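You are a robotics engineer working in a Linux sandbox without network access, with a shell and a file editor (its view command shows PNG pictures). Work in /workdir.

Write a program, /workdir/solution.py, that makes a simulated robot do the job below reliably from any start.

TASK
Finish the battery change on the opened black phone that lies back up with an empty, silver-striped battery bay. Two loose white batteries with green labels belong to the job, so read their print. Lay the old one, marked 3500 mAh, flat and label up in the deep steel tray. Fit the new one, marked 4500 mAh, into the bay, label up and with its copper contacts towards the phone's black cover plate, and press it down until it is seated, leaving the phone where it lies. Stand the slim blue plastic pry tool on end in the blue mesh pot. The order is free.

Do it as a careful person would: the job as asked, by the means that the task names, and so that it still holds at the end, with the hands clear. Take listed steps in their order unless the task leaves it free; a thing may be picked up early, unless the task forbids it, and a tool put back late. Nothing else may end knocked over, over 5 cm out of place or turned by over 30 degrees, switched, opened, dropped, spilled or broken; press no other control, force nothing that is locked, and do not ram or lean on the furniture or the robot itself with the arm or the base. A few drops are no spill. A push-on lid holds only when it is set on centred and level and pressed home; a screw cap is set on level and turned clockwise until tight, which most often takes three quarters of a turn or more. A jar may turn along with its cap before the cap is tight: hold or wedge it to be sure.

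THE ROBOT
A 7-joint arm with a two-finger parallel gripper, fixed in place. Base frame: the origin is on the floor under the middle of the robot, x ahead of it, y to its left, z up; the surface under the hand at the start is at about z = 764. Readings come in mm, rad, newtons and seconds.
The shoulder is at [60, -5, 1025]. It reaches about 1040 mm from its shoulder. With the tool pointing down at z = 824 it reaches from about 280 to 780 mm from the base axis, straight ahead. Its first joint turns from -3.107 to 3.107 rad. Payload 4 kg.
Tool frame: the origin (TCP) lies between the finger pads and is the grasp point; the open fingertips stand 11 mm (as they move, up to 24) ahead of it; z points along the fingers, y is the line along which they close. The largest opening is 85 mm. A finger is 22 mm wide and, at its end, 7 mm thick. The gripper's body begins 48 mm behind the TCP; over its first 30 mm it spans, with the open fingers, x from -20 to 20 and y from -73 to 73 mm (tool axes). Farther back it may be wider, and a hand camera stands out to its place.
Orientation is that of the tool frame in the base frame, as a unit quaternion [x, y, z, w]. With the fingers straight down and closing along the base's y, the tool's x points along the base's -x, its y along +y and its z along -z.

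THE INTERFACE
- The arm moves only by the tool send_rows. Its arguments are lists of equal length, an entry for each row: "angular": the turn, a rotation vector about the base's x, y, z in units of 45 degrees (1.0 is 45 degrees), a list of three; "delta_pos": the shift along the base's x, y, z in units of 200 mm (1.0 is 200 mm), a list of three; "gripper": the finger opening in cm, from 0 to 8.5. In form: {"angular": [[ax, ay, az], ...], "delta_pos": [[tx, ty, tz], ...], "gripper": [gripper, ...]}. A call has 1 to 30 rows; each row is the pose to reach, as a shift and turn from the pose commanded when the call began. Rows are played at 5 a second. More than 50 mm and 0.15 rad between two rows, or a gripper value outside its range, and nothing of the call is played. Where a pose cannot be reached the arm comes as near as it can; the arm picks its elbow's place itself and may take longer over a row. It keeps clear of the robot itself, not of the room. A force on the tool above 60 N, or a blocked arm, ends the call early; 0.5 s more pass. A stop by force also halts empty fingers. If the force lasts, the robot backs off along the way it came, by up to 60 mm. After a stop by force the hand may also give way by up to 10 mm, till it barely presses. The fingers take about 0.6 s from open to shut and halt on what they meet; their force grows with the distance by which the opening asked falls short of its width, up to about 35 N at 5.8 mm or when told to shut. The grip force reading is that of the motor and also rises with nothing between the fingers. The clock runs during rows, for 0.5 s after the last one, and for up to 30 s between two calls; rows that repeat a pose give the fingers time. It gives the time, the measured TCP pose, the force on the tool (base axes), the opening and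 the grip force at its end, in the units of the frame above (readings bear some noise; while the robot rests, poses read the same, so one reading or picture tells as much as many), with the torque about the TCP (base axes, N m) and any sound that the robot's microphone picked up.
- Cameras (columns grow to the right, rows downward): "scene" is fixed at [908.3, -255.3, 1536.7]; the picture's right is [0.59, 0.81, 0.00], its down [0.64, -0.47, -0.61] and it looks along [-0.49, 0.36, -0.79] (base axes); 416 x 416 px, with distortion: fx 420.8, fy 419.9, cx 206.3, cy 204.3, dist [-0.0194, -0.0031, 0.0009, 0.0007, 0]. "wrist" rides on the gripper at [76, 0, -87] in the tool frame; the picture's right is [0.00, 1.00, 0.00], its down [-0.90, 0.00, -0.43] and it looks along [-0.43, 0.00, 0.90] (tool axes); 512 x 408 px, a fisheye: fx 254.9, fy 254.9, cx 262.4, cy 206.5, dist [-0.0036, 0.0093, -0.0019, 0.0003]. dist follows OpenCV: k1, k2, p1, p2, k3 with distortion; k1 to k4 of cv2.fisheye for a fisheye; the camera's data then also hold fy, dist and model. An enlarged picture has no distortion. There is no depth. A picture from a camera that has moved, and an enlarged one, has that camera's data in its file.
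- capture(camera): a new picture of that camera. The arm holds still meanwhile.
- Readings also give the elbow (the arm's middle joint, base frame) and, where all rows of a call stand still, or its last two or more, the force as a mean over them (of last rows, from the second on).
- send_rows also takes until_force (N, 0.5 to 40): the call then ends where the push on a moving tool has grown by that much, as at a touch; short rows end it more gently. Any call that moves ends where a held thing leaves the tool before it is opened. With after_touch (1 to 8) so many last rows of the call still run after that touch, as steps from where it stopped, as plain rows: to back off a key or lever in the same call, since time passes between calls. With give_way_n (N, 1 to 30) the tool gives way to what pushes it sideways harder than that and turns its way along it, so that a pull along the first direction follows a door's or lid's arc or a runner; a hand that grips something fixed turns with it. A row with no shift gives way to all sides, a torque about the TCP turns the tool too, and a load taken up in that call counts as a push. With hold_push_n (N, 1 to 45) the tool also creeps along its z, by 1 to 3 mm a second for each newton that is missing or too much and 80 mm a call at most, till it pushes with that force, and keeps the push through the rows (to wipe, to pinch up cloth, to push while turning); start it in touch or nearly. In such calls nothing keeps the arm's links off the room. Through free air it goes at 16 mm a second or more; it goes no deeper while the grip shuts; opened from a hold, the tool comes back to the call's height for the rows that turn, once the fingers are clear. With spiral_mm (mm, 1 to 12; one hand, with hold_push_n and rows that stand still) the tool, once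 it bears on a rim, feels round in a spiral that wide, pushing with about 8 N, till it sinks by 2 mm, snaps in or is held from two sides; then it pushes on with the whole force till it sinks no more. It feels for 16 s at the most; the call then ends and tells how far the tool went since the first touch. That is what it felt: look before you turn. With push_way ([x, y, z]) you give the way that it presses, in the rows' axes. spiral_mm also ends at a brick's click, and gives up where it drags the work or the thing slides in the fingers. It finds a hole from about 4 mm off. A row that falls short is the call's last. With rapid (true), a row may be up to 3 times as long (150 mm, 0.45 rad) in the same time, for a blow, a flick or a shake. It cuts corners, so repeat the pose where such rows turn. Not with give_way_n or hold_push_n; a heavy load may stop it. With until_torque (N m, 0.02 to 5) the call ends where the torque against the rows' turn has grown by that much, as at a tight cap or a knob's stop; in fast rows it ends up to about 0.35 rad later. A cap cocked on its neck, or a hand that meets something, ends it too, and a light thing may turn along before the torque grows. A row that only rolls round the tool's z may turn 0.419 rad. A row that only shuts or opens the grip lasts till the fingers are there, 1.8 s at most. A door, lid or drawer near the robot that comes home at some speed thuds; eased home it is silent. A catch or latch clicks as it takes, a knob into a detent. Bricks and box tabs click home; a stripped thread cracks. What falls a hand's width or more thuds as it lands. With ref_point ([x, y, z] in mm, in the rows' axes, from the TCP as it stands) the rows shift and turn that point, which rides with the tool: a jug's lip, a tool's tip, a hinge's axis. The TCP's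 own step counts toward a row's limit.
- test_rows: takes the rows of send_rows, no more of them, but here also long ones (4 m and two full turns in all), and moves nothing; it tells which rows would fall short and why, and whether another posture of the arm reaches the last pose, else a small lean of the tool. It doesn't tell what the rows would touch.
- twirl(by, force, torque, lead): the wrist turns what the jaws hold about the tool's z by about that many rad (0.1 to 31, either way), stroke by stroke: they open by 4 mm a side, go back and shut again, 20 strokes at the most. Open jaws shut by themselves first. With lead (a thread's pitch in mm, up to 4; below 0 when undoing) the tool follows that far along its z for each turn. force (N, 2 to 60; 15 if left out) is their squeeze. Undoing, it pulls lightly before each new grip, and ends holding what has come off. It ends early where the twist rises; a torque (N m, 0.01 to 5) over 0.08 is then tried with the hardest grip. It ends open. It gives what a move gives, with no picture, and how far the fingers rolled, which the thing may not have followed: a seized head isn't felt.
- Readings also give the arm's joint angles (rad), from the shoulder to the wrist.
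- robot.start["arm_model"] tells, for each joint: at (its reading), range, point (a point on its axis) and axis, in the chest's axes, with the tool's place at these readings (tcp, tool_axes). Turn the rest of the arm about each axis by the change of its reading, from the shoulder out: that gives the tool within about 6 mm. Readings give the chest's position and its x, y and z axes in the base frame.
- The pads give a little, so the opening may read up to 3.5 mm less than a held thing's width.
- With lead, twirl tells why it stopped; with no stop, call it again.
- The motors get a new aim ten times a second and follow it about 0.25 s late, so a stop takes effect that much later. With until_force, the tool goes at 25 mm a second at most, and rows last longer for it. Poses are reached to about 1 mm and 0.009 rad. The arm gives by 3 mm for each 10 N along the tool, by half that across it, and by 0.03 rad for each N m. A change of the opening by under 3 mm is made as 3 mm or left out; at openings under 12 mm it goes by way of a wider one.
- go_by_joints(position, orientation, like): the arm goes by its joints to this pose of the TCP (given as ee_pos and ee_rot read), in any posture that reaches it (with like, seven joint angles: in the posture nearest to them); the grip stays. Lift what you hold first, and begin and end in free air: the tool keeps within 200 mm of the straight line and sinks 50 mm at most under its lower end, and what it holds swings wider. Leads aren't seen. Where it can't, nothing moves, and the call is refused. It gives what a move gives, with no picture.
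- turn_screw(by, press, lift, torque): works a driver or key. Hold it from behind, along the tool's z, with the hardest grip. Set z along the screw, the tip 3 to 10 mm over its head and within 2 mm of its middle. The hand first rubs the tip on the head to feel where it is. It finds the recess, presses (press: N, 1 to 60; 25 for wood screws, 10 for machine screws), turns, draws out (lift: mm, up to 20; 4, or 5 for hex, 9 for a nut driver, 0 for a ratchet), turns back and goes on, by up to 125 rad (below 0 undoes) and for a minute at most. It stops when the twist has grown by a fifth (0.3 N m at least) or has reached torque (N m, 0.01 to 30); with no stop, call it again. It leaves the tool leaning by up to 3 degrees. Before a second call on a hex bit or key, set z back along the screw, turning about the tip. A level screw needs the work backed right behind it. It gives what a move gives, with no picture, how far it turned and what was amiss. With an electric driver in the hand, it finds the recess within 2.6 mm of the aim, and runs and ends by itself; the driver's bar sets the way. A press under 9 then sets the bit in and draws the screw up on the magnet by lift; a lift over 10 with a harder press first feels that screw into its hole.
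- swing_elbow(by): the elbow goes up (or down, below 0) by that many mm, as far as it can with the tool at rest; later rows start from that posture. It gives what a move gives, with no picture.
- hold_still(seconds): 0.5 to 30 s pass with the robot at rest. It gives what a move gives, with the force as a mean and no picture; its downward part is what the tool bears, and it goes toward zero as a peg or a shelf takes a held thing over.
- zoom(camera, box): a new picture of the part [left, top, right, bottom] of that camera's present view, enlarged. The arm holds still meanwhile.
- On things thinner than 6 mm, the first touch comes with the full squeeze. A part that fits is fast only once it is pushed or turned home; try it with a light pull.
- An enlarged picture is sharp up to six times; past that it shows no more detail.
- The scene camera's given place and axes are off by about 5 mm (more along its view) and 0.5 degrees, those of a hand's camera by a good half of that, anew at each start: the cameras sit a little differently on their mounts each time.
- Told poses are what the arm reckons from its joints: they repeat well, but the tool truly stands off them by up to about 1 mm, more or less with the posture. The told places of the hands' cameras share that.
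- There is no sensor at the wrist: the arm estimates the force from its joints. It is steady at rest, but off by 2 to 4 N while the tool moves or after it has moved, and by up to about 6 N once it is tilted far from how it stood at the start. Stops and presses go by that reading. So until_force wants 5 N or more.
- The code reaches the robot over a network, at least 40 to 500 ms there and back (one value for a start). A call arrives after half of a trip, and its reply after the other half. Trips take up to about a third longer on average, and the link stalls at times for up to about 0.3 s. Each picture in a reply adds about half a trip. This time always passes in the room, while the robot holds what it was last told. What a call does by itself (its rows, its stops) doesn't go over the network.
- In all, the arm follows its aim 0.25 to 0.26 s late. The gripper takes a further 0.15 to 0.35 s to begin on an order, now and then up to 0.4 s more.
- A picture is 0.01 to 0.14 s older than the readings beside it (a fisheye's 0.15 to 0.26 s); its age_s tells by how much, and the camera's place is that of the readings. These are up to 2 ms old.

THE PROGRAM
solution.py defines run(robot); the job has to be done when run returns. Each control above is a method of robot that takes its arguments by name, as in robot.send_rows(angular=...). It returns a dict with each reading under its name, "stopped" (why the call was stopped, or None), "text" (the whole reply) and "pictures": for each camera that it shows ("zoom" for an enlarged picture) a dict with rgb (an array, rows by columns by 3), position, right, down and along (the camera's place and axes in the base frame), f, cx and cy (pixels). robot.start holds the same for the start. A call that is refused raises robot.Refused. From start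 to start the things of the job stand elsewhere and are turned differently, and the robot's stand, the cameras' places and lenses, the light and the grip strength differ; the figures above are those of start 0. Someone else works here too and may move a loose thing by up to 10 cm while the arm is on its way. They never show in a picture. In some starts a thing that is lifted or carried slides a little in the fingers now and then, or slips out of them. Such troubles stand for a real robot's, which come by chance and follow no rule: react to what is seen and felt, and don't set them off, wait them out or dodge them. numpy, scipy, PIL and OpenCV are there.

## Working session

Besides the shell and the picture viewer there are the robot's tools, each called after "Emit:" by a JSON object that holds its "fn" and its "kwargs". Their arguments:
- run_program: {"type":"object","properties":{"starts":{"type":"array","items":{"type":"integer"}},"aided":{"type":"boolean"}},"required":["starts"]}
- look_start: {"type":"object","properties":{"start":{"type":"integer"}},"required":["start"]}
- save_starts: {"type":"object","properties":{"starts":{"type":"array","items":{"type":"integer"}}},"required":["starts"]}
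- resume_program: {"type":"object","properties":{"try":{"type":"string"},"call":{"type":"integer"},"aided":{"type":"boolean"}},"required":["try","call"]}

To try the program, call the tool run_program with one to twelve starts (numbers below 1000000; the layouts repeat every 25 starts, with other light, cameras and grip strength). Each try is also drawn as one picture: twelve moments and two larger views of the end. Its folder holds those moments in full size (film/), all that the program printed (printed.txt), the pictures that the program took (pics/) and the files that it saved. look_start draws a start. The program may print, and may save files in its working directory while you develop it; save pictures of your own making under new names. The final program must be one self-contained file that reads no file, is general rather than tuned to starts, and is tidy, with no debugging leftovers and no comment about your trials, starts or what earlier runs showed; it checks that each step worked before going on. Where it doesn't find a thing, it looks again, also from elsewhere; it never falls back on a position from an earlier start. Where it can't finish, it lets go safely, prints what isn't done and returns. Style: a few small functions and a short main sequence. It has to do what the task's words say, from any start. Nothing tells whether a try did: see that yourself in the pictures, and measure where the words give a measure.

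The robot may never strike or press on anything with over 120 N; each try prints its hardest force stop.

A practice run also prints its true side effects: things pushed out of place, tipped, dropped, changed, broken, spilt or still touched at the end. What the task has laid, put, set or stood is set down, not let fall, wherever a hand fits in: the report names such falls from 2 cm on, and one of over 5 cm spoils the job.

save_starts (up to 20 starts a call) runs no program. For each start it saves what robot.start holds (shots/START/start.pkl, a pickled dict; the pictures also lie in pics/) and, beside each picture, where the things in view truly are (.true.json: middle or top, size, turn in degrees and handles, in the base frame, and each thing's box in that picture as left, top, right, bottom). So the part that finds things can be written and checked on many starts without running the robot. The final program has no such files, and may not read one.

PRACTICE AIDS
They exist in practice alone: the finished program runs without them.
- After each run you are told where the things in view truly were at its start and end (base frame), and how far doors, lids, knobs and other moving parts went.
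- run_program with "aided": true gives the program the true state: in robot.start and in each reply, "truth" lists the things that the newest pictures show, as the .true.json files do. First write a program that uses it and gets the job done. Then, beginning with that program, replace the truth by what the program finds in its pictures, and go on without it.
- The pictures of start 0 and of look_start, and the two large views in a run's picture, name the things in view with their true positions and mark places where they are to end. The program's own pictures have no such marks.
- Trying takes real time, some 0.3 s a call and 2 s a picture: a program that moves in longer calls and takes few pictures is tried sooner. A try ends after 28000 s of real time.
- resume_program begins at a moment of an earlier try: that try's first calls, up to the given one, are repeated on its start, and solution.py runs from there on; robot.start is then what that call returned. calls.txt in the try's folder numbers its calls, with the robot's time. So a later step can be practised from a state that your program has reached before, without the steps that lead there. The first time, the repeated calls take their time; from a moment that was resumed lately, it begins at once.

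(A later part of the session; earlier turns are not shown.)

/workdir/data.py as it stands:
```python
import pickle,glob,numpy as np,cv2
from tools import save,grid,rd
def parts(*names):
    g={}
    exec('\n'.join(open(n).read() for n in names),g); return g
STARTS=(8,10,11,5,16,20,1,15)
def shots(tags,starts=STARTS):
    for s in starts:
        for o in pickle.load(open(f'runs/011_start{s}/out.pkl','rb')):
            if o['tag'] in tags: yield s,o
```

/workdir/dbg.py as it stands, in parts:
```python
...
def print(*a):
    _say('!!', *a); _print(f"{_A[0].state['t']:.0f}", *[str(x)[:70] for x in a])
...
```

```bash
cd /workdir; cat p4_task.py; cat dbg.py; cat build.sh; cat f.sh; cat pm.py
```

```text
# ---------------------------------------------------------------- picking, carrying and setting down

def calibrate(bench):
    """Find how the camera sits on the hand, from the phone as it is seen from three sides."""
    arm, phone = bench.arm, bench.locate("phone")
    places, terms = [], []
    for side, pitch in (0, 0), (-60, -20), (-120, 0):
        hand = Pose(phone.p, bearing(phone.p) + side, pitch)
        arm.go(hand.moved(hand.axes @ [-20, 0, 125]), rest=2)
        places.append(bench.confirm("phone", BAY).p)
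        terms.append(np.hstack([np.eye(3), arm.hand.axes]))
    solution, misfit = np.linalg.lstsq(np.vstack(terms), np.hstack(places), rcond=None)[:2]
    require(misfit[0] < 2, "the phone was moved while it was being measured")
    arm.camera_error += solution[3:]
    bench.poses["phone"] = bench.poses["phone"]._replace(p=solution[:3])


def any_grips(kind, pose):
    """Each way to take hold of a thing just to move it, with its cost."""
    shares, rolls = ((0, -0.4, -0.85), (0, 10, -10)) if kind is PRY else ((0, 0.35, -0.35, 0.7, -0.7), (0,))
    for side, share, pitch, roll in product((0, 90, 180, 270), shares, (0, -12, 12, -24, -36), rolls):
        grip = grip_on(pose, kind, share * np.max(kind.body @ unit(side)), side, pitch, roll, play=7)
        if grip.opening <= 85:
            yield 2 * abs(share) + abs(pitch) / 18 + abs(roll) / 5, grip


def choose_grip(bench, name, options, margin):
    """Of (cost, grip) options, the best that is clear of the neighbours and within reach, if there is one."""
    pose, ranked = levelled(bench.poses[name]), []
    for cost, grip in options:
        sunk = max(1.3 - grip.rise, 0) if bench.on_phone(pose) else 0      # it may lie partly in the bay
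        room = bench.room(name, pose, grip) if bench.allows(grip.hand) and sunk < 1.8 else 0
        if room > margin:
            ranked.append((cost + 4 * sunk + 12 / room, grip))
    for _, grip in sorted(ranked, key=lambda option: option[0]):
        if bench.arm.reaches([overhead(grip.hand, TRAVEL), grip.hand.moved(30 * UP), grip.hand.moved(-5 * UP)]):
            return grip
    return None


def pick(bench, name, grip):
    """Come down astride a thing until the fingertips touch, grip it and lift it clear."""
    arm, kind, planned = bench.arm, THINGS[name], levelled(bench.poses[name])
    up, arm.opening = planned.axes[:, 2], grip.opening
    arm.go(overhead(grip.hand.moved(30 * up), TRAVEL))
    arm.go(grip.hand.moved(30 * up), rest=2)
    pose = levelled(bench.confirm(name))
    arm.settle(grip.hand.carried(planned, pose).moved(7 * up))
    if arm.touch(15 if pose.lean < 8 else 10, up):
        if kind is PRY:
            tips = arm.hand.to_base([[x, 0, -tip_reach(grip.opening)] for x in (-11, 11)])
            pose = pose._replace(p=at_height(pose.p, tips[:, 2].min() + kind.height))
        arm.rise(-2)
    arm.set_opening(max(grip.width - 8.5, 0))
    require(abs(arm.width - grip.width) < 3, f"the fingers missed {name}")
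    bench.load = Load(arm, name, pose, grip.opening)
    arm.rise(7, step=1.5)
    arm.rise(10, step=5, rest=2)
    bench.load.measure()


def way_to(bench, hand):
    """Stops on the lowest way to a pose on which hand and load clear everything."""
    start, load, points = bench.arm.hand, bench.load, bench.obstacles(bench.load.name)
    for z in min(start.p[2], hand.p[2]) + np.arange(0, 200, 5):
        stops = [end if end.p[2] >= z else overhead(end, z) for end in (start, hand)]
        if all(load.lowest(pose) > BENCH + 3 and load.gap(pose, points) > 8 for pose in along(stops, 20)):
            break
    return [stop for stop in stops if stop is not start and stop is not hand] + [hand]


def carry(bench, hand):
    for stop in way_to(bench, hand):
        bench.arm.go(stop, step=25, rest=2)


def set_down(bench, target, height):
    """Lower the load onto a pose from this height above it, by touch, and let go."""
    arm, load = bench.arm, bench.load
    carry(bench, load.hand_for(target).moved(height * UP))
    load.measure()
    arm.settle(load.hand_for(target).moved(height * UP))
    if height > 15:
        arm.go(load.hand_for(target).moved(10 * UP), step=10)
    require(arm.touch(30), f"{load.name} met nothing to rest on")
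    let_go(bench)


def let_go(bench):
    arm, load = bench.arm, bench.load
    bench.unload()
    arm.set_opening(load.opening)
    if load.width + 5 < arm.width < load.opening - 1:      # the fingers are caught between walls
        arm.set_opening(arm.width - 3.5)
    arm.rise(10, step=4)
    withdraw(arm)


def withdraw(arm):
    arm.go(overhead(arm.hand, max(arm.hand.p[2] + 30, TRAVEL)), step=25)


def free_place(bench, name, grip, grips):
    """A pose among the things where one held with this grip can be laid, with room for the best of those grips."""
    pose, options = levelled(bench.poses[name]), []
    ways = [(place - pose.p) * share for place in bench.first_places.values() for share in (0.15, 0.3, 0.6, 1)]
    for way, yaw in product(ways, range(0, 360, 15)):
        target = Pose(at_height(pose.p + way, BENCH + 3 + THINGS[name].height), yaw)
        laying, space = grip._replace(hand=grip.hand.carried(pose, target)), bench.space(name, target)
        if space > 12 and bench.allows(laying.hand):
            cost, taking = min(grips(bench, target), key=lambda option: option[0], default=(np.inf, laying))
            room = min(space, bench.room(name, target, laying), bench.room(name, target, taking))
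            effort = flat_length(way) / 60 + abs(wrist_turn(laying.hand) - wrist_turn(grip.hand)) / 60
            if room > 8 and bench.allows(taking.hand):
                options.append((cost + effort + 100 / room, target, (laying.hand, taking.hand)))
    for _, target, hands in sorted(options, key=lambda option: option[0])[:40]:
        if all(bench.arm.reaches([hand.moved(30 * UP), hand.moved(-5 * UP)]) for hand in hands):
            return target
    raise Trouble(f"there is no free place for {name}")


def take(bench, name, grips):
    """Pick a thing up with one of the grips that its job needs; where it is hemmed in, first lay it out in the open."""
    pose, margin = levelled(bench.known(name)), 7 if name == "pry" else 3
    grip = choose_grip(bench, name, grips(bench, pose), margin)
    if not grip:
        grip = choose_grip(bench, name, any_grips(THINGS[name], pose), margin / 2)
        require(grip, f"there is no room to take hold of {name}")
        target = free_place(bench, name, grip, grips)
        pick(bench, name, grip)
        set_down(bench, target, 13)
        grip = choose_grip(bench, name, grips(bench, levelled(bench.locate(name))), margin)
        require(grip, f"{name} is still hemmed in")
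    pick(bench, name, grip)


def recover(bench):
    """After a trouble: put back what is still held and take the hand clear."""
    arm, load = bench.arm, bench.load
    if load and load.held:
        carry(bench, load.hand.moved(15 * UP))
        arm.touch(30)
        return let_go(bench)
    if load:
        bench.unload()
    if arm.width > arm.opening + 3:
        arm.set_opening(min(arm.width + 7, 85))
    withdraw(arm)


# ---------------------------------------------------------------- the batteries

def battery_grips(bench, battery, sides=(0, 180)):
    """Best across its width, near its middle, with room to spare and with the camera on the open side."""
    for place, side, pitch, play in product((0, 10, -10, 20, -20), sides, (0, 12, -12), (8.5, 5.5)):
        grip = grip_on(battery, BATTERY, place, side, pitch, play=play)
        facing_back = abs(wrap(grip.hand.yaw - bench.front())) > 90
        yield abs(place) / 8 + abs(pitch) / 4 + side % 180 / 30 + 2 * (play < 8) + facing_back, grip


def bay_grips(bench, battery):
    """Those grips with which the wrist can also turn the battery to match the bay."""
    return [(cost, grip) for cost, grip in battery_grips(bench, battery, (0, 90, 180, 270))
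            if bench.allows(grip.hand.carried(battery, bench.poses["phone"]))]


def in_tray(bench):
    """The old battery's pose on the tray's floor: crosswise, so that the fingers have room."""
    tray = bench.poses["tray"]
    targets = [Pose(tray.p - 22 * UP, tray.yaw + side) for side in (90, -90)]
    turns = np.array([wrist_turn(bench.load.hand_for(target)) for target in targets])
    return targets[np.argmin(np.abs(turns - wrist_turn(bench.arm.hand)) + 360 * (np.abs(turns) > 160))]


def old_is_laid(bench):
    battery = bench.locate("old")
    corners = bench.known("tray").to_own(battery.to_base(BATTERY.body))
    return battery.lean < 6 and np.all(np.abs(corners[:, :2]) < [62, 47]) and corners[:, 2].max() < -10


def lay_old(bench):
    take(bench, "old", battery_grips)
    carry(bench, bench.load.hand_for(in_tray(bench)).moved(36 * UP))
    bench.confirm("tray")
    set_down(bench, in_tray(bench), 36)


def new_is_in_bay(bench):
    battery, bay = bench.locate("new"), bench.known("phone")
    corners = bay.to_own(battery.to_base(BATTERY.body))
    return np.all(np.abs(corners[:, :2]) < [41, 32]) and abs(wrap(battery.yaw - bay.yaw)) < 3


def new_is_seated(bench):
    return "snap" in bench.arm.sounds and new_is_in_bay(bench)


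def press_home(bench):
    """Press on the battery's middle with shut fingers, harder step by step, until it snaps in."""
    arm, bay = bench.arm, bench.poses["phone"]
    hand = Pose(bay.p + tip_reach(0) * UP, bearing(bay.p))
    arm.opening = 85
    arm.go(overhead(hand, TRAVEL))
    arm.go(hand.moved(30 * UP - 20 * unit(hand.yaw)), rest=2)
    require(flat_length(bench.confirm("new").p - bay.p) < 5, "the phone has been moved")
    arm.set_opening(0)
    arm.go(hand.moved(8 * UP))
    require(arm.touch(18), "the fingers did not meet the battery")
    for _ in range(14):
        if "snap" in arm.sounds or arm.push[2] > 48:
            break
        arm.rise(-2.5, rest=2)
    arm.rise(30, step=8)
    withdraw(arm)


def fit_new(bench):
    if not new_is_in_bay(bench):
        take(bench, "new", bay_grips)
        hand = bench.load.hand_for(bench.poses["phone"])
        carry(bench, hand.moved(16 * UP - 68 * unit(hand.yaw)))      # held back, so that the camera sees the bay
        set_down(bench, bench.confirm("phone", BAY).moved(4 * UP), 12)
        require(new_is_in_bay(bench), "the new battery did not drop into the bay")
    press_home(bench)


# ---------------------------------------------------------------- the pry tool

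def pry_grips(bench, pry):
    """Near one end with the hand leaning to the open side, so that it can be stood up without the hand lying flat."""
    for side, pitch in product((0, 180), (-30, -36, -24)):
        grip = grip_on(pry, PRY, -36.5, side, pitch)
        off_front = abs(wrap(grip.hand.yaw + 180 - bench.front()))
        if off_front < 115:
            yield off_front / 60 + abs(pitch + 32) / 6, grip


def in_pot(pot, side):
    """The pry tool's pose on the pot's floor, leaning a little towards the wall away from the hand."""
    foot = Pose(pot.to_base([0, 0, -POT.height]) - 8 * unit(side), side, 82)
    return foot.moved(foot.axes @ [-43.5, 0, 0])


def choose_side(bench, pot):
    """The side of the pot from which the hand stands the pry tool in: square to a wall, on the open side."""
    def cost(side):
        return abs(wrap(side - bench.front())) / 45 + abs(wrap(side - pot.yaw, 90)) / 15

    for side in sorted(pot.yaw + np.arange(0, 360, 15), key=cost):
        hand = bench.load.hand_for(in_pot(pot, side))
        if bench.allows(hand) and bench.arm.reaches(way_to(bench, hand.moved(100 * UP)) + [hand]):
            return side
    raise Trouble("the pot is out of reach")


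def pry_stands(bench):
    if "pry" in bench.fresh:      # it was last seen lying on the bench
        return False
    pot = bench.locate("pot")
    for pose, length, _ in bars(bench.arm.look(pot.p, 75), deep_blue, pot.p, 130):
        ends = pot.to_own(pose.to_base([[-length / 2, 0, 0], [length / 2, 0, 0]]))
        if length > 10 and np.abs(ends[:, :2]).max() < 38:
            return True
    return False


def stand_pry(bench):
    bench.locate("pot")
    bench.locate("pry")
    take(bench, "pry", pry_grips)
    side = choose_side(bench, bench.poses["pot"])
    carry(bench, bench.load.hand_for(in_pot(bench.poses["pot"], side)).moved(100 * UP))
    set_down(bench, in_pot(bench.confirm("pot"), side), 100)


# ---------------------------------------------------------------- the job

JOBS = {"the new battery is not seated in the bay": (new_is_seated, fit_new),
        "the old battery does not lie in the tray": (old_is_laid, lay_old),
        "the pry tool does not stand in the pot": (pry_stands, stand_pry)}


def attempt(bench, step, tries):
    """Run a step until it works; after each trouble, leave the hand empty and clear."""
    for _ in range(tries):
        try:
            step(bench)
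            return True
        except Missing as trouble:
            print("trouble:", trouble)
            return False
        except (Trouble, bench.arm.robot.Refused) as trouble:
            print("trouble:", trouble)
            get_clear(bench)
    return False


def get_clear(bench):
    for _ in range(3):
        try:
            return recover(bench)
        except (Trouble, bench.arm.robot.Refused) as trouble:
            print("trouble while getting clear:", trouble)


def work_on(is_done, do, bench):
    if not is_done(bench):
        do(bench)
        require(is_done(bench), "the step did not leave things as it should")


def run(robot):
    bench = Bench(Arm(robot))
    bench.arm.go(overhead(bench.arm.hand, BENCH + 350))
    bench.search(THINGS)
    attempt(bench, calibrate, 3)
    undone = list(JOBS)
    for _ in range(3):
        undone = [job for job in undone if not attempt(bench, partial(work_on, *JOBS[job]), 4)]
    print("\n".join("not done: " + job for job in undone) or "all done")


# ---- debugging wrappers (not in the final program)
import time as _time
np.set_printoptions(suppress=True, precision=1, linewidth=200)
def _say(*a):
    with open('log.txt', 'a') as f: f.write(' '.join(map(str, a)) + '\n')
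_print = print
def print(*a):
    _say('!!', *a); _print(f"{_A[0].state['t']:.0f}", *[str(x)[:70] for x in a])
def _f(v):
    if isinstance(v, Pose): return f"{v.p} {v.yaw:.1f} {v.pitch:.1f} {v.roll:.1f}"
    if isinstance(v, Grip): return _f(v.hand) + f" open {v.opening:.0f}"
    if isinstance(v, (Bench, Arm, Load, Kind)) or callable(v) or isinstance(v, (list, dict)) or hasattr(v, '__next__'): return ""
    return str(v)
_A = []
def _log(owner, name, extra=None):
    fn = getattr(owner, name) if owner else globals()[name]
    def w(*a, **k):
        r = fn(*a, **k)
        arm = _A[0]
        _say(f"{arm.state['t']:.0f}", name, *[x for x in map(_f, a) if x], '->', _f(r), extra(arm, *a) if extra else '')
        return r
    setattr(owner, name, w) if owner else globals().__setitem__(name, w)
_init = Arm.__init__
def _i(self, robot): _init(self, robot); _A[:] = [self]
Arm.__init__ = _i
_st = lambda arm, *a: f"hand {_f(arm.hand)} w {arm.width} F {arm.push} {arm.sounds}"
_log(Bench, 'locate'); _log(Bench, 'confirm'); _log(Arm, 'touch', _st); _log(Arm, 'set_opening', _st)
_log(Load, 'measure', lambda arm, l: f"in hand {_f(l.pose.carried(l.hand, ORIGIN))} w {arm.width}")
_log(None, 'calibrate', lambda arm, b: arm.camera_error); _log(None, 'choose_grip'); _log(None, 'choose_side'); _log(None, 'free_place')
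_log(None, 'carry')
_log(None, 'new_is_in_bay', lambda arm, b: _f(b.poses['new'].carried(b.poses['phone'], ORIGIN)))
_log(None, 'press_home', _st)
_rise = Arm.rise
def _r(self, h, *a, **k):
    r = _rise(self, h, *a, **k)
    if h == -2.5: _say('   press', self.hand.p, self.push, self.sounds)
    return r
Arm.rise = _r
cat p1_base.py p2_vision.py p3_plan.py p4_task.py > final.py
if [ "$1" = final ]; then cp final.py solution.py; else cat final.py dbg.py > solution.py; fi
python -m pyflakes final.py 2>/dev/null; python -c "import ast;ast.parse(open('solution.py').read());exec(open('solution.py').read())"; wc -l final.py
f () 
{ 
    awk -v a=$2 -v b=$3 '$1!="!!"{t=$1} t>=a && t<=b' runs/$1/log.txt | grep -v "carry\|choose_side" | sed 's/ -> None//; s/snap//; s/\[0. 0. 1.\]//; s/set_opening/open/' | cut -c1-125
}
import sys,glob
from tools import *
# usage: pm.py 015_start1:82,87 015_start4:84   (robot times; nearest zoom)   or  015_start1:100-140
def zooms(d):
    ts=[float(l.split()[1]) for l in open(f'runs/{d}/calls.txt') if l.split()[-1]=='zoom']
    fs=sorted(glob.glob(f'runs/{d}/pics/*_zoom.png'),key=lambda f:int(f.split('/')[-1].split('_')[0]))
    return list(zip(ts,fs))
def pic_at(d,t): return loadpic(min(zooms(d),key=lambda z:abs(z[0]-t))[1][:-4])
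if __name__=='__main__':
    sel=[]
    for a in sys.argv[1:]:
        d,ns=a.split(':'); z=zooms(d)
        for n in ns.split(','):
            if '-' in n: lo,hi=map(float,n.split('-')); sel+=[(d,*q) for q in z if lo<=q[0]<=hi]
            else: sel.append((d,*min(z,key=lambda q:abs(q[0]-float(n)))))
    size=400 if len(sel)<=8 else 260
    ims=[cv2.putText(cv2.resize(rd(f),(size,size),interpolation=cv2.INTER_AREA),f"{d.split('start')[1]}:{t:.1f}",(4,16),0,0.55,(255,255,0),2) for d,t,f in sel]
    save('view/a.png',grid(ims,min(4 if size==400 else 6,len(ims))))
```

View /workdir/view/a.png

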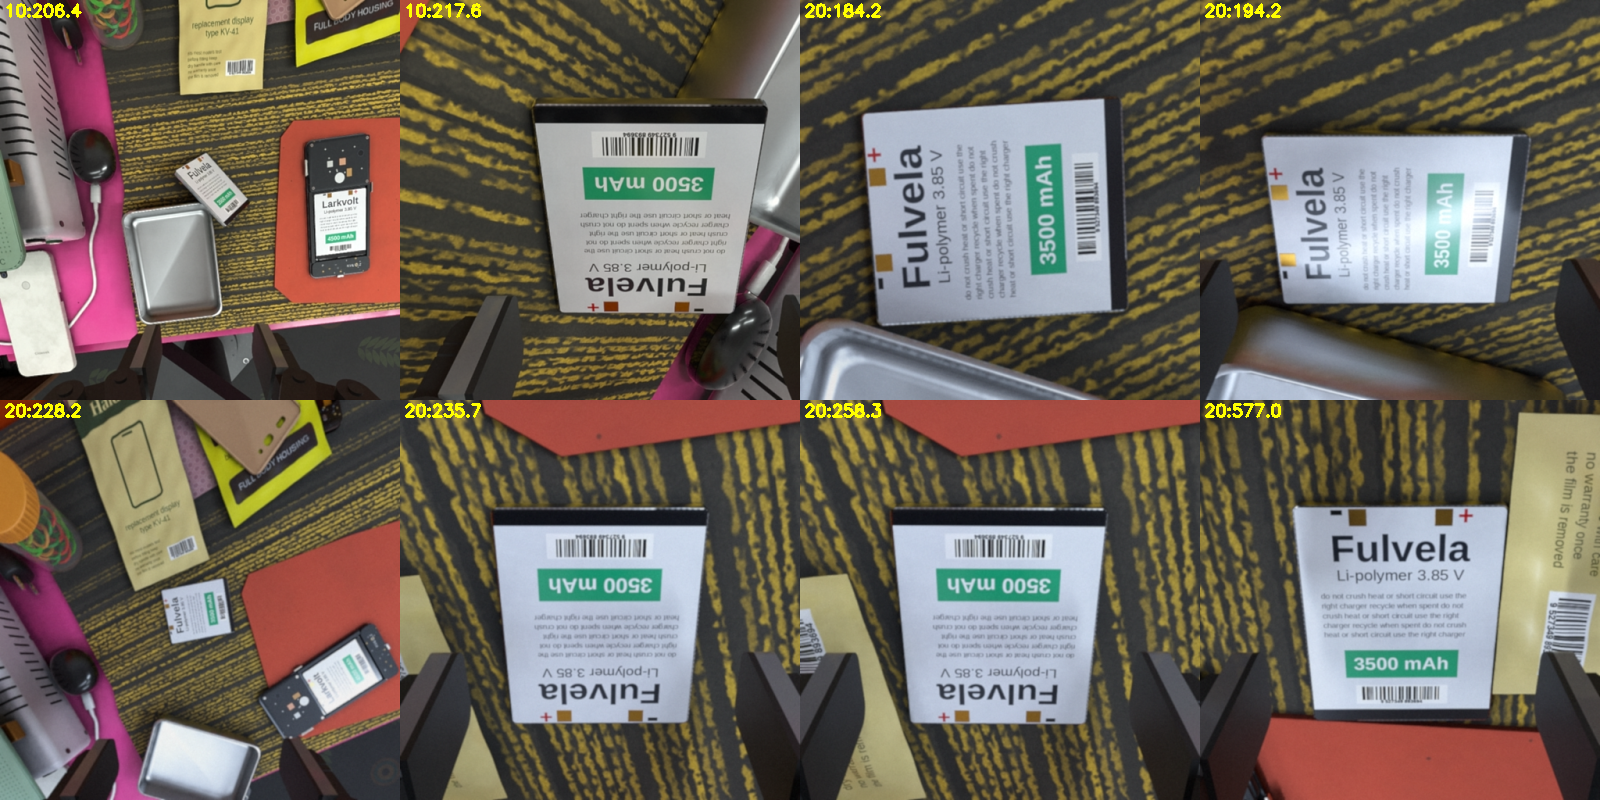

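```bash
cd /workdir; cat tools.py; cat t11.py; cat t13.py; ls runs | tail -20
```

```text
import pickle, json, numpy as np, cv2
def load(s):
    return pickle.load(open(f'shots/{s}/start.pkl','rb'))
def truth(s):
    out={}
    for c in ('scene','wrist'):
        for t in json.load(open(f'shots/{s}/pics/000_{c}.true.json'))['things']:
            out.setdefault(t['name'],t)
    return out
def save(name,rgb): cv2.imwrite(name,cv2.cvtColor(np.ascontiguousarray(rgb),cv2.COLOR_RGB2BGR))
def grid(ims,n):
    ims=list(ims)
    h=max(i.shape[0] for i in ims); w=max(i.shape[1] for i in ims)
    ims=[cv2.copyMakeBorder(i,0,h-i.shape[0],0,w-i.shape[1],cv2.BORDER_CONSTANT) for i in ims]
    while len(ims)%n: ims.append(np.zeros_like(ims[0]))
    return np.vstack([np.hstack(ims[i:i+n]) for i in range(0,len(ims),n)])
def rd(f): return cv2.cvtColor(cv2.imread(f),cv2.COLOR_BGR2RGB)
def project(pic,P):
    P=np.asarray(P,float); d=P-np.asarray(pic['position'])
    x,y,z=d@np.asarray(pic['right']),d@np.asarray(pic['down']),d@np.asarray(pic['along'])
    k=pic.get('dist')
    if pic.get('model')=='fisheye':
        r=np.hypot(x,y)+1e-9; th=np.arctan2(r,z); t2=th*th
        s=th*(1+t2*(k[0]+t2*(k[1]+t2*(k[2]+t2*k[3]))))/r
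        u,v=x*s,y*s
    else:
        z=np.maximum(z,1e-6); u,v=x/z,y/z
        if k is not None:
            r2=u*u+v*v; g=1+r2*(k[0]+r2*(k[1]+r2*k[4]))
            u,v=u*g+2*k[2]*u*v+k[3]*(r2+2*u*u),v*g+k[2]*(r2+2*v*v)+2*k[3]*u*v
    return np.stack([u*pic['f']+pic['cx'],v*pic.get('fy',pic['f'])+pic['cy']],-1)
def ortho(pic,c,yaw,w,h,res):
    """image up = direction yaw(deg); w,h mm; res px/mm"""
    a=np.radians(yaw); up=np.array([np.cos(a),np.sin(a),0]); rt=np.array([np.sin(a),-np.cos(a),0])
    nx,ny=int(w*res),int(h*res)
    X,Y=np.meshgrid((np.arange(nx)-(nx-1)/2)/res,(np.arange(ny)-(ny-1)/2)/res)
    P=np.asarray(c,float)+X[...,None]*rt-Y[...,None]*up
    uv=project(pic,P).astype(np.float32)
    return cv2.remap(pic['rgb'],uv[...,0],uv[...,1],cv2.INTER_CUBIC)
def loadpic(f):
    d=json.load(open(f+'.json')); d['rgb']=rd(f+'.png'); return d
def ruler(im,res,step=10):
    im=im.copy(); h,w=im.shape[:2]
    for k in range(-30,31):
        x=int(round((w-1)/2+k*step*res)); y=int(round((h-1)/2-k*step*res))
        if 0<=x<w: cv2.line(im,(x,0),(x,12),(255,255,0),1); cv2.putText(im,str(k*step),(x-8,24),0,0.35,(255,255,0),1)
        if 0<=y<h: cv2.line(im,(0,y),(12,y),(255,255,0),1); cv2.putText(im,str(k*step),(14,y+3),0,0.35,(255,255,0),1)
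    return im
from tools import *
from data import parts
g=parts('p1_base.py','p2_vision.py','p3_plan.py','p4_task.py'); globals().update(g)
ims=[]
def T(s):
    t={}
    for k in (s,s+25):
        try:
            for n,v in truth(k).items(): t.setdefault(n,v)
        except Exception: pass
    return t
def poses(s):
    t=T(s); o={}
    for n,key,z in (('old','old 3500 mAh battery',2),('new','new 4500 mAh battery',2),('phone','smartphone',3.5),('pry','pry tool',3),('tray','steel wash tray',15)):
        v=t.get(key)
        if v: 
            p=Pose(np.array(v['centre'])+z*UP,v['yaw']+(0 if n=='tray' else 90))
            if n=='phone': p=p.moved(-17.5*unit(p.yaw))
            o[n]=p
    v=t.get('blue tool pot')
    if v: o['pot']=Pose(np.array(v['top'])+85*UP,v['yaw'])
    return o,t
if __name__=='__main__':
  for s in range(25):
    o,t=poses(s)
    im=np.full((300,380,3),255,np.uint8)
    R=turn(-45)
    def px(P):
        q=np.atleast_2d(P)@R.T; return np.c_[(-q[:,1]-50)*0.5+0,(720-q[:,0])*0.5].astype(np.int32)
    for n,v in t.items():
        if 'size' in v and 'centre' in v and v['centre'][2]<900:
            c=Pose(np.array(v['centre']),v['yaw']).to_base(np.array([[1,1,0],[1,-1,0],[-1,-1,0],[-1,1,0]])*np.array(v['size'])/2)
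            cv2.polylines(im,[px(c)],True,(170,170,170),1)
    for n,p in o.items():
        for q in px(p.to_base(THINGS[n].body)): cv2.circle(im,tuple(map(int,q)),0,dict(old=(255,0,0),new=(0,160,0),phone=(0,0,0),pry=(0,0,255),tray=(90,90,90),pot=(0,160,200))[n],-1)
    cv2.putText(im,str(s),(5,20),0,0.6,(0,0,0),2); cv2.rectangle(im,(0,0),(379,299),(0,0,0),1)
    ims.append(im[:,:])
    print(s,{n:(int(p.p[0]),int(p.p[1]),int(wrap(p.yaw))) for n,p in o.items()})
  save('view/a.png',grid(ims,5))
from t11 import *
import time
class FA:
    def reaches(s,stops):
        return all(flat_length(h.to_base([0,0,310]))<786 for h in stops)
def d(g,p): return f"{p.to_own(g.hand.p)[:2].round()}/{wrap(g.hand.yaw):.0f}/{g.hand.pitch:.0f}/{g.hand.roll:.0f}/{g.opening:.0f}"
for s in range(25):
    o,t=poses(s)
    if 'pot' not in o: o['pot']=Pose(np.array([728,-77,852.]),-45)
    if 'new' not in o: o['new']=Pose(o['old'].p+[132,-172,3],45.)
    if 'tray' not in o: o['tray']=Pose(o['old'].p+[-155,-70,26],45.)
    b=Bench(FA()); b.poses=dict(o); b.first_places={n:p.p for n,p in o.items()}
    line=f"{s:2d}"
    for n,gr,m in (('new',bay_grips,3),('old',battery_grips,3),('pry',pry_grips,7)):
        t0=time.time()
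        g=choose_grip(b,n,gr(b,o[n]),m)
        if g:
            if n=='new' and (g.opening!=68.5 or g.hand.lean>1): line+=f" {n} {d(g,o[n])} r{b.room(n,o[n],g):.0f}"
        else:
            g=choose_grip(b,n,any_grips(THINGS[n],o[n]),m/2)
            line+=f" {n} stage {d(g,o[n])} r{b.room(n,o[n],g):.0f}"
            tg=free_place(b,n,g,gr); b.poses[n]=tg; g2=choose_grip(b,n,gr(b,tg),m)
            line+=f" -> {np.round(tg.p-o[n].p)[:2]} turn {wrap(tg.yaw-o[n].yaw):.0f} r{b.room(n,tg,g2):.0f} {time.time()-t0:.1f}s"
        b.poses[n]=o['phone'] if n=='new' else o['tray'].moved(-22*UP)
    if len(line)>3: print(line)
011_start16
011_start20
011_start5
011_start8
012_start3
013_start3
014_start0
014_start1
014_start2
014_start4
015_start1
015_start4
015_start6
016_start1
016_start10
016_start3
016_start5
017_start10
017_start20
017_start5
```

```bash
cd /workdir; source f.sh; f 017_start10 0 420
```

```text
33 locate phone -> [440.6 141.2 769.3] 45.5 0.0 -0.0 
37 confirm phone -> [439.3 140.5 768.3] 45.5 0.0 -0.0 
41 confirm phone -> [438.1 141.7 768.4] 45.4 0.0 -0.0 
46 confirm phone -> [437.4 146.2 768.2] 45.4 0.0 -0.0 
46 calibrate [-1.6 -3.  -4.8]
51 locate new -> [569.5 125.8 771.3] 45.5 -1.3 0.6 
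51 new_is_in_bay -> False [  77.8 -104.2   -2.1] 0.0 -1.3 0.6
51 choose_grip new 3 -> [569.5 125.8 783.8] -134.5 0.0 0.0 open 68 
62 confirm new -> [570.1 125.9 769. ] 45.4 0.0 0.1 
71 touch 15  -> True hand [570.8 124.6 783.7] -134.6 0.0 0.0 w 68.0 F [-1.2  1.7 -1.9] 
75 open 51.50000000000001 hand [570.9 125.7 785.7] -134.6 0.1 0.0 w 60.1 F [-3.8  2.4  7.7] 
!! trouble: stopped in row 4: the held thing left the tool
88 locate new -> [570.1 125.4 771.1] 45.7 -1.3 0.7 
88 new_is_in_bay -> False [  77.7 -104.4   -2.2] 0.3 -1.3 0.7
88 choose_grip new 3 -> [570.1 125.4 783.6] -134.3 0.0 0.0 open 68 
99 confirm new -> [570.2 125.5 768.9] 45.7 0.0 0.1 
107 touch 15  -> True hand [570.9 125.6 783.3] -134.5 0.0 -0.1 w 68.7 F [-1.   1.  -0.5] 
112 open 51.50000000000001 hand [571.8 124.9 785.5] -134.5 0.0 -0.1 w 60.1 F [-2.7 -1.6  7. ] 
117 measure in hand [  0.4   0.2 -16.9] -179.9 -0.0 0.1 w 60.1
122 confirm phone -> [440.8 144.2 772.8] 45.4 -0.0 -0.0 
125 measure in hand [  0.4   0.2 -16.8] -179.9 -0.0 0.1 w 60.1
132 touch 30 -> True hand [441.  144.6 792.5] -134.9 -0.1 -0.1 w 60.1 F [-2.6  2.2 -1.1] 
134 open 68.5 hand [441.  144.6 792.5] -134.8 -0.1 -0.0 w 69.2 F [-2.1  2.1 -1.8] 
145 locate new -> [439.7 143.6 775.6] 45.5 -0.5 0.1 
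145 new_is_in_bay -> True [-0.2  0.1  0.7] -0.1 -0.5 0.1
152 confirm new -> [439.1 143.3 773.1] 45.5 -0.3 -0.2 
155 open 0 hand [421.  137.7 829.9] 18.2 0.1 0.4 w 0.0 F [-2.8  0.3 -2.2] 
159 touch 18 -> True hand [439.2 143.1 797.3] 18.2 0.0 -0.2 w 0.0 F [-2.4  1.2  0.6] 
163 press_home hand [440.  143.7 893.3] 18.2 -0.1 -0.1 w 0.0 F [-0.4  1.4 -3.2] 
166 locate new -> [439.4 143.6 774.5] 45.4 -0.5 -0.1 
166 new_is_in_bay -> True [-0.3 -0.  -0.8] -0.1 -0.5 -0.1
170 locate old -> [437.7 298.  768.3] 45.5 -0.8 0.3 
170 choose_grip old 3 -> [437.7 298.  780.8] 45.5 0.0 0.0 open 68 
178 confirm old -> [437.4 296.9 765.9] 45.5 -0.2 0.0 
186 touch 15  -> True hand [437.5 297.2 780.3] 45.3 -0.2 -0.1 w 68.7 F [ 0.7  1.8 -0.4] 
190 open 51.50000000000001 hand [438.1 297.5 782.8] 45.3 -0.3 0.0 w 60.1 F [-0.2  1.3  5.6] 
196 measure in hand [ -1.    0.  -16.9] 0.3 -0.0 0.1 w 60.1
!! trouble: stopped in row 8: the held thing left the tool
206 locate old -> [378.3 283.6 787.5] 82.9 -0.2 41.3 
206 choose_grip old 3 -> [388.6 289.7 798.3] -105.1 9.2 -41.9 open 68 
217 confirm old -> [378.1 284.6 785. ] 82.8 -0.4 41.6 
223 touch 10 [ 0.7 -0.1  0.8] -> True hand [392.2 290.2 800.3] -105.4 9.3 -42.6 w 69.2 F [-0.8  0.9  3.5] 
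227 open 51.50000000000001 hand [393.8 290.4 807.5] -105.4 9.6 -42.4 w 48.0 F [-1.   1.5 13. ] 
!! trouble: the fingers missed old
!! trouble while getting clear: stopped in row 3: the held thing left the tool
236 locate old -> [380.2 284.  786.7] 82.6 -0.2 39.1 
236 choose_grip old 3 -> [390.2 290.1 797.9] -105.1 9.5 -39.7 open 68 
247 confirm old -> [380.  284.8 784.3] 82.6 -0.4 39.5 
255 touch 10 [ 0.6 -0.1  0.8] -> True hand [391.6 290.9 799.4] -105.5 9.7 -40.6 w 69.2 F [-0.8  0.   1.6] 
259 open 51.50000000000001 hand [393.  290.8 804.6] -105.4 9.8 -40.8 w 53.6 F [-0.2 -1.2 12.7] 
!! trouble: the fingers missed old
!! trouble while getting clear: stopped in row 3: the held thing left the tool
268 locate old -> [380.  284.4 786.5] 82.1 -0.3 38.6 
268 choose_grip old 3 -> [389.9 290.3 797.8] -105.4 9.6 -39.2 open 68 
279 confirm old -> [379.8 285.  784.3] 82.2 -0.4 39.0 
287 touch 10 [ 0.6 -0.1  0.8] -> True hand [393.  291.2 800.5] -105.4 9.7 -39.7 w 69.2 F [-3.8  4.7  2.5] 
291 open 51.50000000000001 hand [394.7 289.9 805.7] -105.3 9.6 -39.7 w 51.2 F [-1.9  1.8 11.8] 
!! trouble: the fingers missed old
!! trouble while getting clear: stopped in row 3: the held thing left the tool
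299 locate pot -> [551.1 -41.1 850.3] 45.4 -0.0 0.0 
303 locate pry -> [495.3  25.2 773. ] 56.7 0.0 0.0 
303 choose_grip pry 7 
303 choose_grip pry 3.5 -> [515.5  55.9 793.6] -123.3 -24.0 0.0 open 15 
303 free_place pry [515.5  55.9 793.6] -123.3 -24.0 0.0 open 15 -> [479.8  60.1 773. ] 45.0 0.0 0.0 
317 confirm pry -> [494.7  24.6 773. ] 56.3 0.0 0.0 
325 touch 15  -> True hand [515.9  54.9 793.3] -123.5 -24.1 -0.3 w 15.3 F [0.1 0.6 0.7] 
329 open 0 hand [516.9  54.6 793.3] -123.8 -23.9 0.1 w 7.6 F [-0.8 -0.6  3.1] 
334 measure in hand [ 25.7  -1.8 -33.9] -0.0 23.9 -0.1 w 7.6
346 measure in hand [ 25.8  -1.8 -33.6] -0.0 23.4 -0.1 w 7.6
351 touch 30 -> True hand [452.2  34.6 793.7] 45.3 -23.3 0.0 w 7.6 F [-1.8  0.7  0. ] 
354 open 15.000000000000005 hand [452.4  34.6 793.7] 45.4 -23.3 0.0 w 15.3 F [-1.2  1.2 -0.4] 
360 locate pry -> [479.   60.9 773. ] 45.0 0.0 0.0 
360 choose_grip pry 7 -> [451.4  33.3 793.5] 45.0 -30.0 -0.0 open 17 
368 confirm pry -> [479.   60.4 773. ] 44.5 0.0 0.0 
376 touch 15  -> True hand [450.8  32.2 793.5] 44.2 -30.0 0.2 w 15.3 F [ 0.8  0.6 -0.2] 
385 open 0 hand [450.7  32.5 793.6] 44.4 -30.2 0.1 w 7.6 F [-0.3  1.1  5.4] 
390 measure in hand [ 24.    0.1 -37.7] -0.0 30.2 -0.1 w 7.6
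401 confirm pot -> [552.3 -41.5 851.2] 45.2 0.0 -0.0 
404 measure in hand [ 24.1   0.1 -37.5] -0.0 29.7 -0.1 w 7.6
412 touch 30 -> True hand [551.9 -42.  853. ] -134.9 52.5 -0.1 w 7.6 F [ 2.3 -0.3  2. ] 
414 open 16.500000000000007 hand [551.3 -42.  852.9] -134.9 52.5 -0.1 w 16.8 F [ 2.4 -0.5  1.7] 
```

View /workdir/start0/pics/000_scene.png

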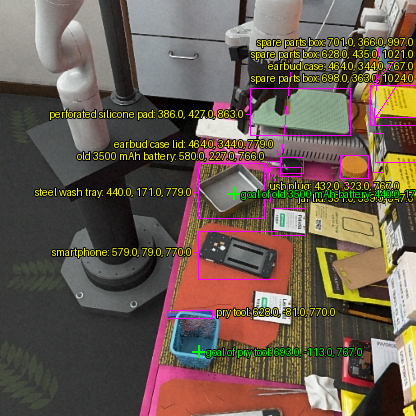

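```bash
cd /workdir; source f.sh; grep -n "!!" runs/017_start20/log.txt | cut -c1-120; grep -n "pry\|pot" runs/017_start20/log.txt | cut -c1-130; cat > t14.py <<'E'
import glob,re,numpy as np
num=lambda s:[float(x) for x in re.findall(r'-?\d+\.?\d*',s)]
for f in sorted(glob.glob('runs/01[5-9]*/log.txt')+glob.glob('runs/0[2-9]*/log.txt')):
    L=open(f).read().split('\n'); out=[]
    for i,l in enumerate(L):
        if ' choose_grip' in l and '->' in l and 'open' in l: g=num(l.split('->')[1]); nm=l.split()[2]
        if ' locate ' in l and '->' in l: loc=num(l.split('->')[1])
        if re.match(r'\d+ confirm (old|new)',l) and 'touch' in L[i+1] and ' touch 18' not in L[i+1]:
            c=num(l.split('->')[1]); h=num(L[i+1].split('hand')[1])
            out.append(f"{nm[0]}{h[2]-g[2]:+.1f}/{h[2]-(g[2]+c[2]-loc[2]):+.1f}"+('M' if 'missed' in ''.join(L[i+2:i+4]) else ''))
    print(f[5:-8],*out)
E
python t14.py
```

```text
12:!! trouble: stopped in row 6: the held thing left the tool
19:!! trouble: stopped in row 5: the held thing left the tool
47:!! trouble: stopped in row 12: the held thing left the tool
65:!! trouble: the fingers missed old
71:!! trouble: the fingers missed old
77:!! trouble: the fingers missed old
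93:!! trouble: pry is still hemmed in
118:!! trouble: stopped in row 10: the held thing left the tool
125:!! trouble: the fingers missed old
130:!! trouble: stopped in row 1: the force on the tool passed its limit at 60 N (the readings are from after the stop)
136:!! trouble: the fingers missed old
142:!! trouble: the fingers missed old
148:!! trouble: the fingers missed old
154:!! trouble: the fingers missed old
160:!! trouble: the fingers missed old
166:!! trouble: the fingers missed old
167:!! not done: the old battery does not lie in the tray
78:295 locate pot -> [ 763.3 -113.4  849.8] 45.1 -0.0 0.0 
79:298 locate pry -> [706.1 -60.  773. ] 58.8 0.0 0.0 
80:298 choose_grip pry 7 -> None 
81:298 choose_grip pry 3.5 -> [721.5 -26.5 794.4] -121.2 -24.0 10.0 open 15 
82:298 free_place pry [721.5 -26.5 794.4] -121.2 -24.0 10.0 open 15 -> [779.7  58.3 773. ] 195.0 0.0 0.0 
83:309 confirm pry -> [705.4 -59.9 773. ] 58.6 0.0 0.0 
91:340 locate pry -> [721.4 -32.3 773. ] 50.6 0.0 0.0 
92:340 choose_grip pry 7 -> None 
93:!! trouble: pry is still hemmed in
94:344 locate pot -> [ 763.5 -113.2  850. ] 45.1 -0.0 0.0 
95:347 locate pry -> [721.7 -32.6 773. ] 50.4 0.0 0.0 
96:347 choose_grip pry 7 -> None 
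97:347 choose_grip pry 3.5 -> [745.3  -4.1 791.2] -129.6 0.0 0.0 open 15 
98:347 free_place pry [745.3  -4.1 791.2] -129.6 0.0 0.0 open 15 -> [779.7  58.3 773. ] 135.0 0.0 0.0 
99:359 confirm pry -> [721.2 -31.7 773. ] 50.8 0.0 0.0 
107:406 locate pry -> [775.6  61.1 773. ] 135.5 0.0 0.0 
108:406 choose_grip pry 7 -> [747.7  88.5 793.5] -44.5 -30.0 0.0 open 17 
109:412 confirm pry -> [774.5  60.  773. ] 135.0 0.0 0.0 
115:434 confirm pot -> [ 764.  -112.6  850.9] 44.9 0.0 0.0 
119:446 locate pot -> [ 764.  -113.6  850.1] 44.6 -0.0 0.0 
015_start1 n+1.1/+2.8 o+1.2/+2.6 o-10.9/-7.4 o-11.2/-7.7
015_start4 n+0.9/+2.1 o+1.1/+2.1
015_start6 n+1.1/+1.8 o+1.5/+1.9
016_start1 n+1.7/+2.9 o+1.6/+2.9 o-8.4/-8.1
016_start10 n-0.2/+2.1 n+4.3/+6.9M o+0.5/+2.4
016_start3 n+0.7/+1.5 o+1.2/+1.8 o-7.0/-6.6
016_start5 n+1.0/+1.4 n+2.1/+2.3 n+2.6/+2.8 n+2.0/+2.2 o+5.0/+5.4 o+2.3/+3.0 o+0.7/+1.3 n+1.8/+2.6 n+1.6/+3.2
017_start10 n-0.1/+2.2 n-0.3/+1.9 o-0.5/+1.9 o+2.0/+4.5M o+1.5/+3.9M o+2.7/+4.9M o+1.4/+4.0M o-0.6/+2.2 o-10.3/-7.4
017_start20 n-1.9/+1.1 n-1.8/+1.9 n-1.8/+1.4 o-2.1/+1.5 o-1.8/+1.7 o+1.1/+4.7M o+5.1/+8.7M o+5.5/+9.1M o+5.2/+8.7M o+4.0/+7.4 o+4.2/+8.7M o+4.9/+8.7M o+4.6/+7.9M o+4.7/+8.6M o+5.1/+8.4M o+5.5/+8.9M
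017_start5 n+1.6/+1.6 o+1.8/+2.5
```

```bash
cd /workdir; sed -n 83,92p runs/017_start20/log.txt | cut -c1-150; sed -n 99,120p runs/017_start20/log.txt | cut -c1-150; python pm.py 017_start20:309,322,330,340,406,434,437,448
```

```text
309 confirm pry -> [705.4 -59.9 773. ] 58.6 0.0 0.0 
315 touch 15 [0. 0. 1.] -> True hand [720.4 -26.2 795.1] -121.8 -24.2 10.3 w 14.8 F [0.7 0.6 2.8] snap
318 set_opening 0 -> None hand [719.8 -25.4 795. ] -121.8 -24.2 10.3 w 7.2 F [-0.3  0.9  5. ] snap
322 measure -> None in hand [ 25.5  -0.1 -34. ] -4.6 23.8 -11.2 w 7.2
324 carry [813.8  73.6 806.1] -165.0 -24.2 10.3 -> None 
324 measure -> None in hand [ 25.5  -0.1 -34. ] -4.6 23.8 -11.2 w 7.2
329 touch 30 -> True hand [741.1  -0.2 795.3] -132.6 -23.5 10.6 w 7.2 F [ 0.6 -0.4  1.3] snap
331 set_opening 15.000000000000005 -> None hand [741.3  -1.8 795.4] -132.6 -23.5 10.6 w 14.8 F [ 0.7 -0.5  1.1] snap
340 locate pry -> [721.4 -32.3 773. ] 50.6 0.0 0.0 
340 choose_grip pry 7 -> None 
359 confirm pry -> [721.2 -31.7 773. ] 50.8 0.0 0.0 
365 touch 15 [0. 0. 1.] -> True hand [744.9  -2.7 791.3] -129.4 -0.2 0.1 w 14.8 F [0.1 1.4 2.9] snap
368 set_opening 0 -> None hand [745.2  -2.4 791.4] -129.3 -0.0 0.1 w 7.2 F [-0.2  1.1  5. ] snap
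372 measure -> None in hand [ 37.9  -0.1 -18.7] -0.0 0.5 -0.1 w 7.2
387 carry [806.6  31.4 804.3] 135.0 -0.5 0.1 -> None 
387 measure -> None in hand [ 37.6  -0.1 -16.1] 0.0 -3.5 -0.1 w 7.2
395 touch 30 -> True hand [803.4  31.9 792. ] 135.3 3.3 -0.2 w 7.2 F [ 0.8 -0.6  2.3] snap
397 set_opening 15.000000000000005 -> None hand [803.3  31.9 792.1] 135.3 3.3 -0.2 w 14.8 F [ 0.9 -1.1  1.8] snap
406 locate pry -> [775.6  61.1 773. ] 135.5 0.0 0.0 
406 choose_grip pry 7 -> [747.7  88.5 793.5] -44.5 -30.0 0.0 open 17 
412 confirm pry -> [774.5  60.  773. ] 135.0 0.0 0.0 
418 touch 15 [0. 0. 1.] -> True hand [746.6  88.4 793.5] -44.9 -29.9 -0.1 w 14.8 F [-0.5  0.4  0.6] snap
422 set_opening 0 -> None hand [746.8  88.6 793.8] -45.0 -30.0 0.1 w 7.6 F [-1.1  1.1  3. ] snap
426 measure -> None in hand [ 24.1  -0.7 -37.9] -0.1 30.0 -0.1 w 7.6
426 choose_side [ 763.7 -113.   850. ] 44.9 -0.0 0.0 -> 224.8505555353497 
434 carry [ 763.5 -114.1  950.3] -135.1 52.0 0.1 -> None 
434 confirm pot -> [ 764.  -112.6  850.9] 44.9 0.0 0.0 
436 carry [ 763.8 -113.7  951.3] -135.1 52.0 0.1 -> None 
436 measure -> None in hand [ 24.2  -0.7 -37.6] -0.1 29.5 -0.1 w 6.8
!! trouble: stopped in row 10: the held thing left the tool
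446 locate pot -> [ 764.  -113.6  850.1] 44.6 -0.0 0.0 
450 locate old -> [642.2 219.5 770.1] 130.2 0.9 -0.8 
```

```bash
cd /workdir; awk '$2>318 && $2<333' runs/017_start20/calls.txt | cut -c1-200; ls runs/017_start20; cat runs/017_start20/printed.txt | head -30
```

```text
197 318.3 s send_rows
198 318.4 s zoom
199 320.5 s send_rows
200 322.4 s send_rows
201 322.5 s zoom
202 323.9 s send_rows
203 324.0 s zoom
204 325.0 s send_rows
205 325.8 s send_rows
206 326.6 s send_rows
207 329.2 s send_rows
208 331.1 s send_rows
209 332.7 s send_rows
calls.txt
film
film.png
log.txt
pics
printed.txt
solution.py
55 trouble: stopped in row 6: the held thing left the tool
83 trouble: stopped in row 5: the held thing left the tool
179 trouble: stopped in row 12: the held thing left the tool
245 trouble: the fingers missed old
268 trouble: the fingers missed old
290 trouble: the fingers missed old
340 trouble: pry is still hemmed in
440 trouble: stopped in row 10: the held thing left the tool
468 trouble: the fingers missed old
491 trouble: stopped in row 1: the force on the tool passed its limit at 60 N (the 
515 trouble: the fingers missed old
538 trouble: the fingers missed old
562 trouble: the fingers missed old
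586 trouble: the fingers missed old
610 trouble: the fingers missed old
634 trouble: the fingers missed old
636 not done: the old battery does not lie in the tray
```

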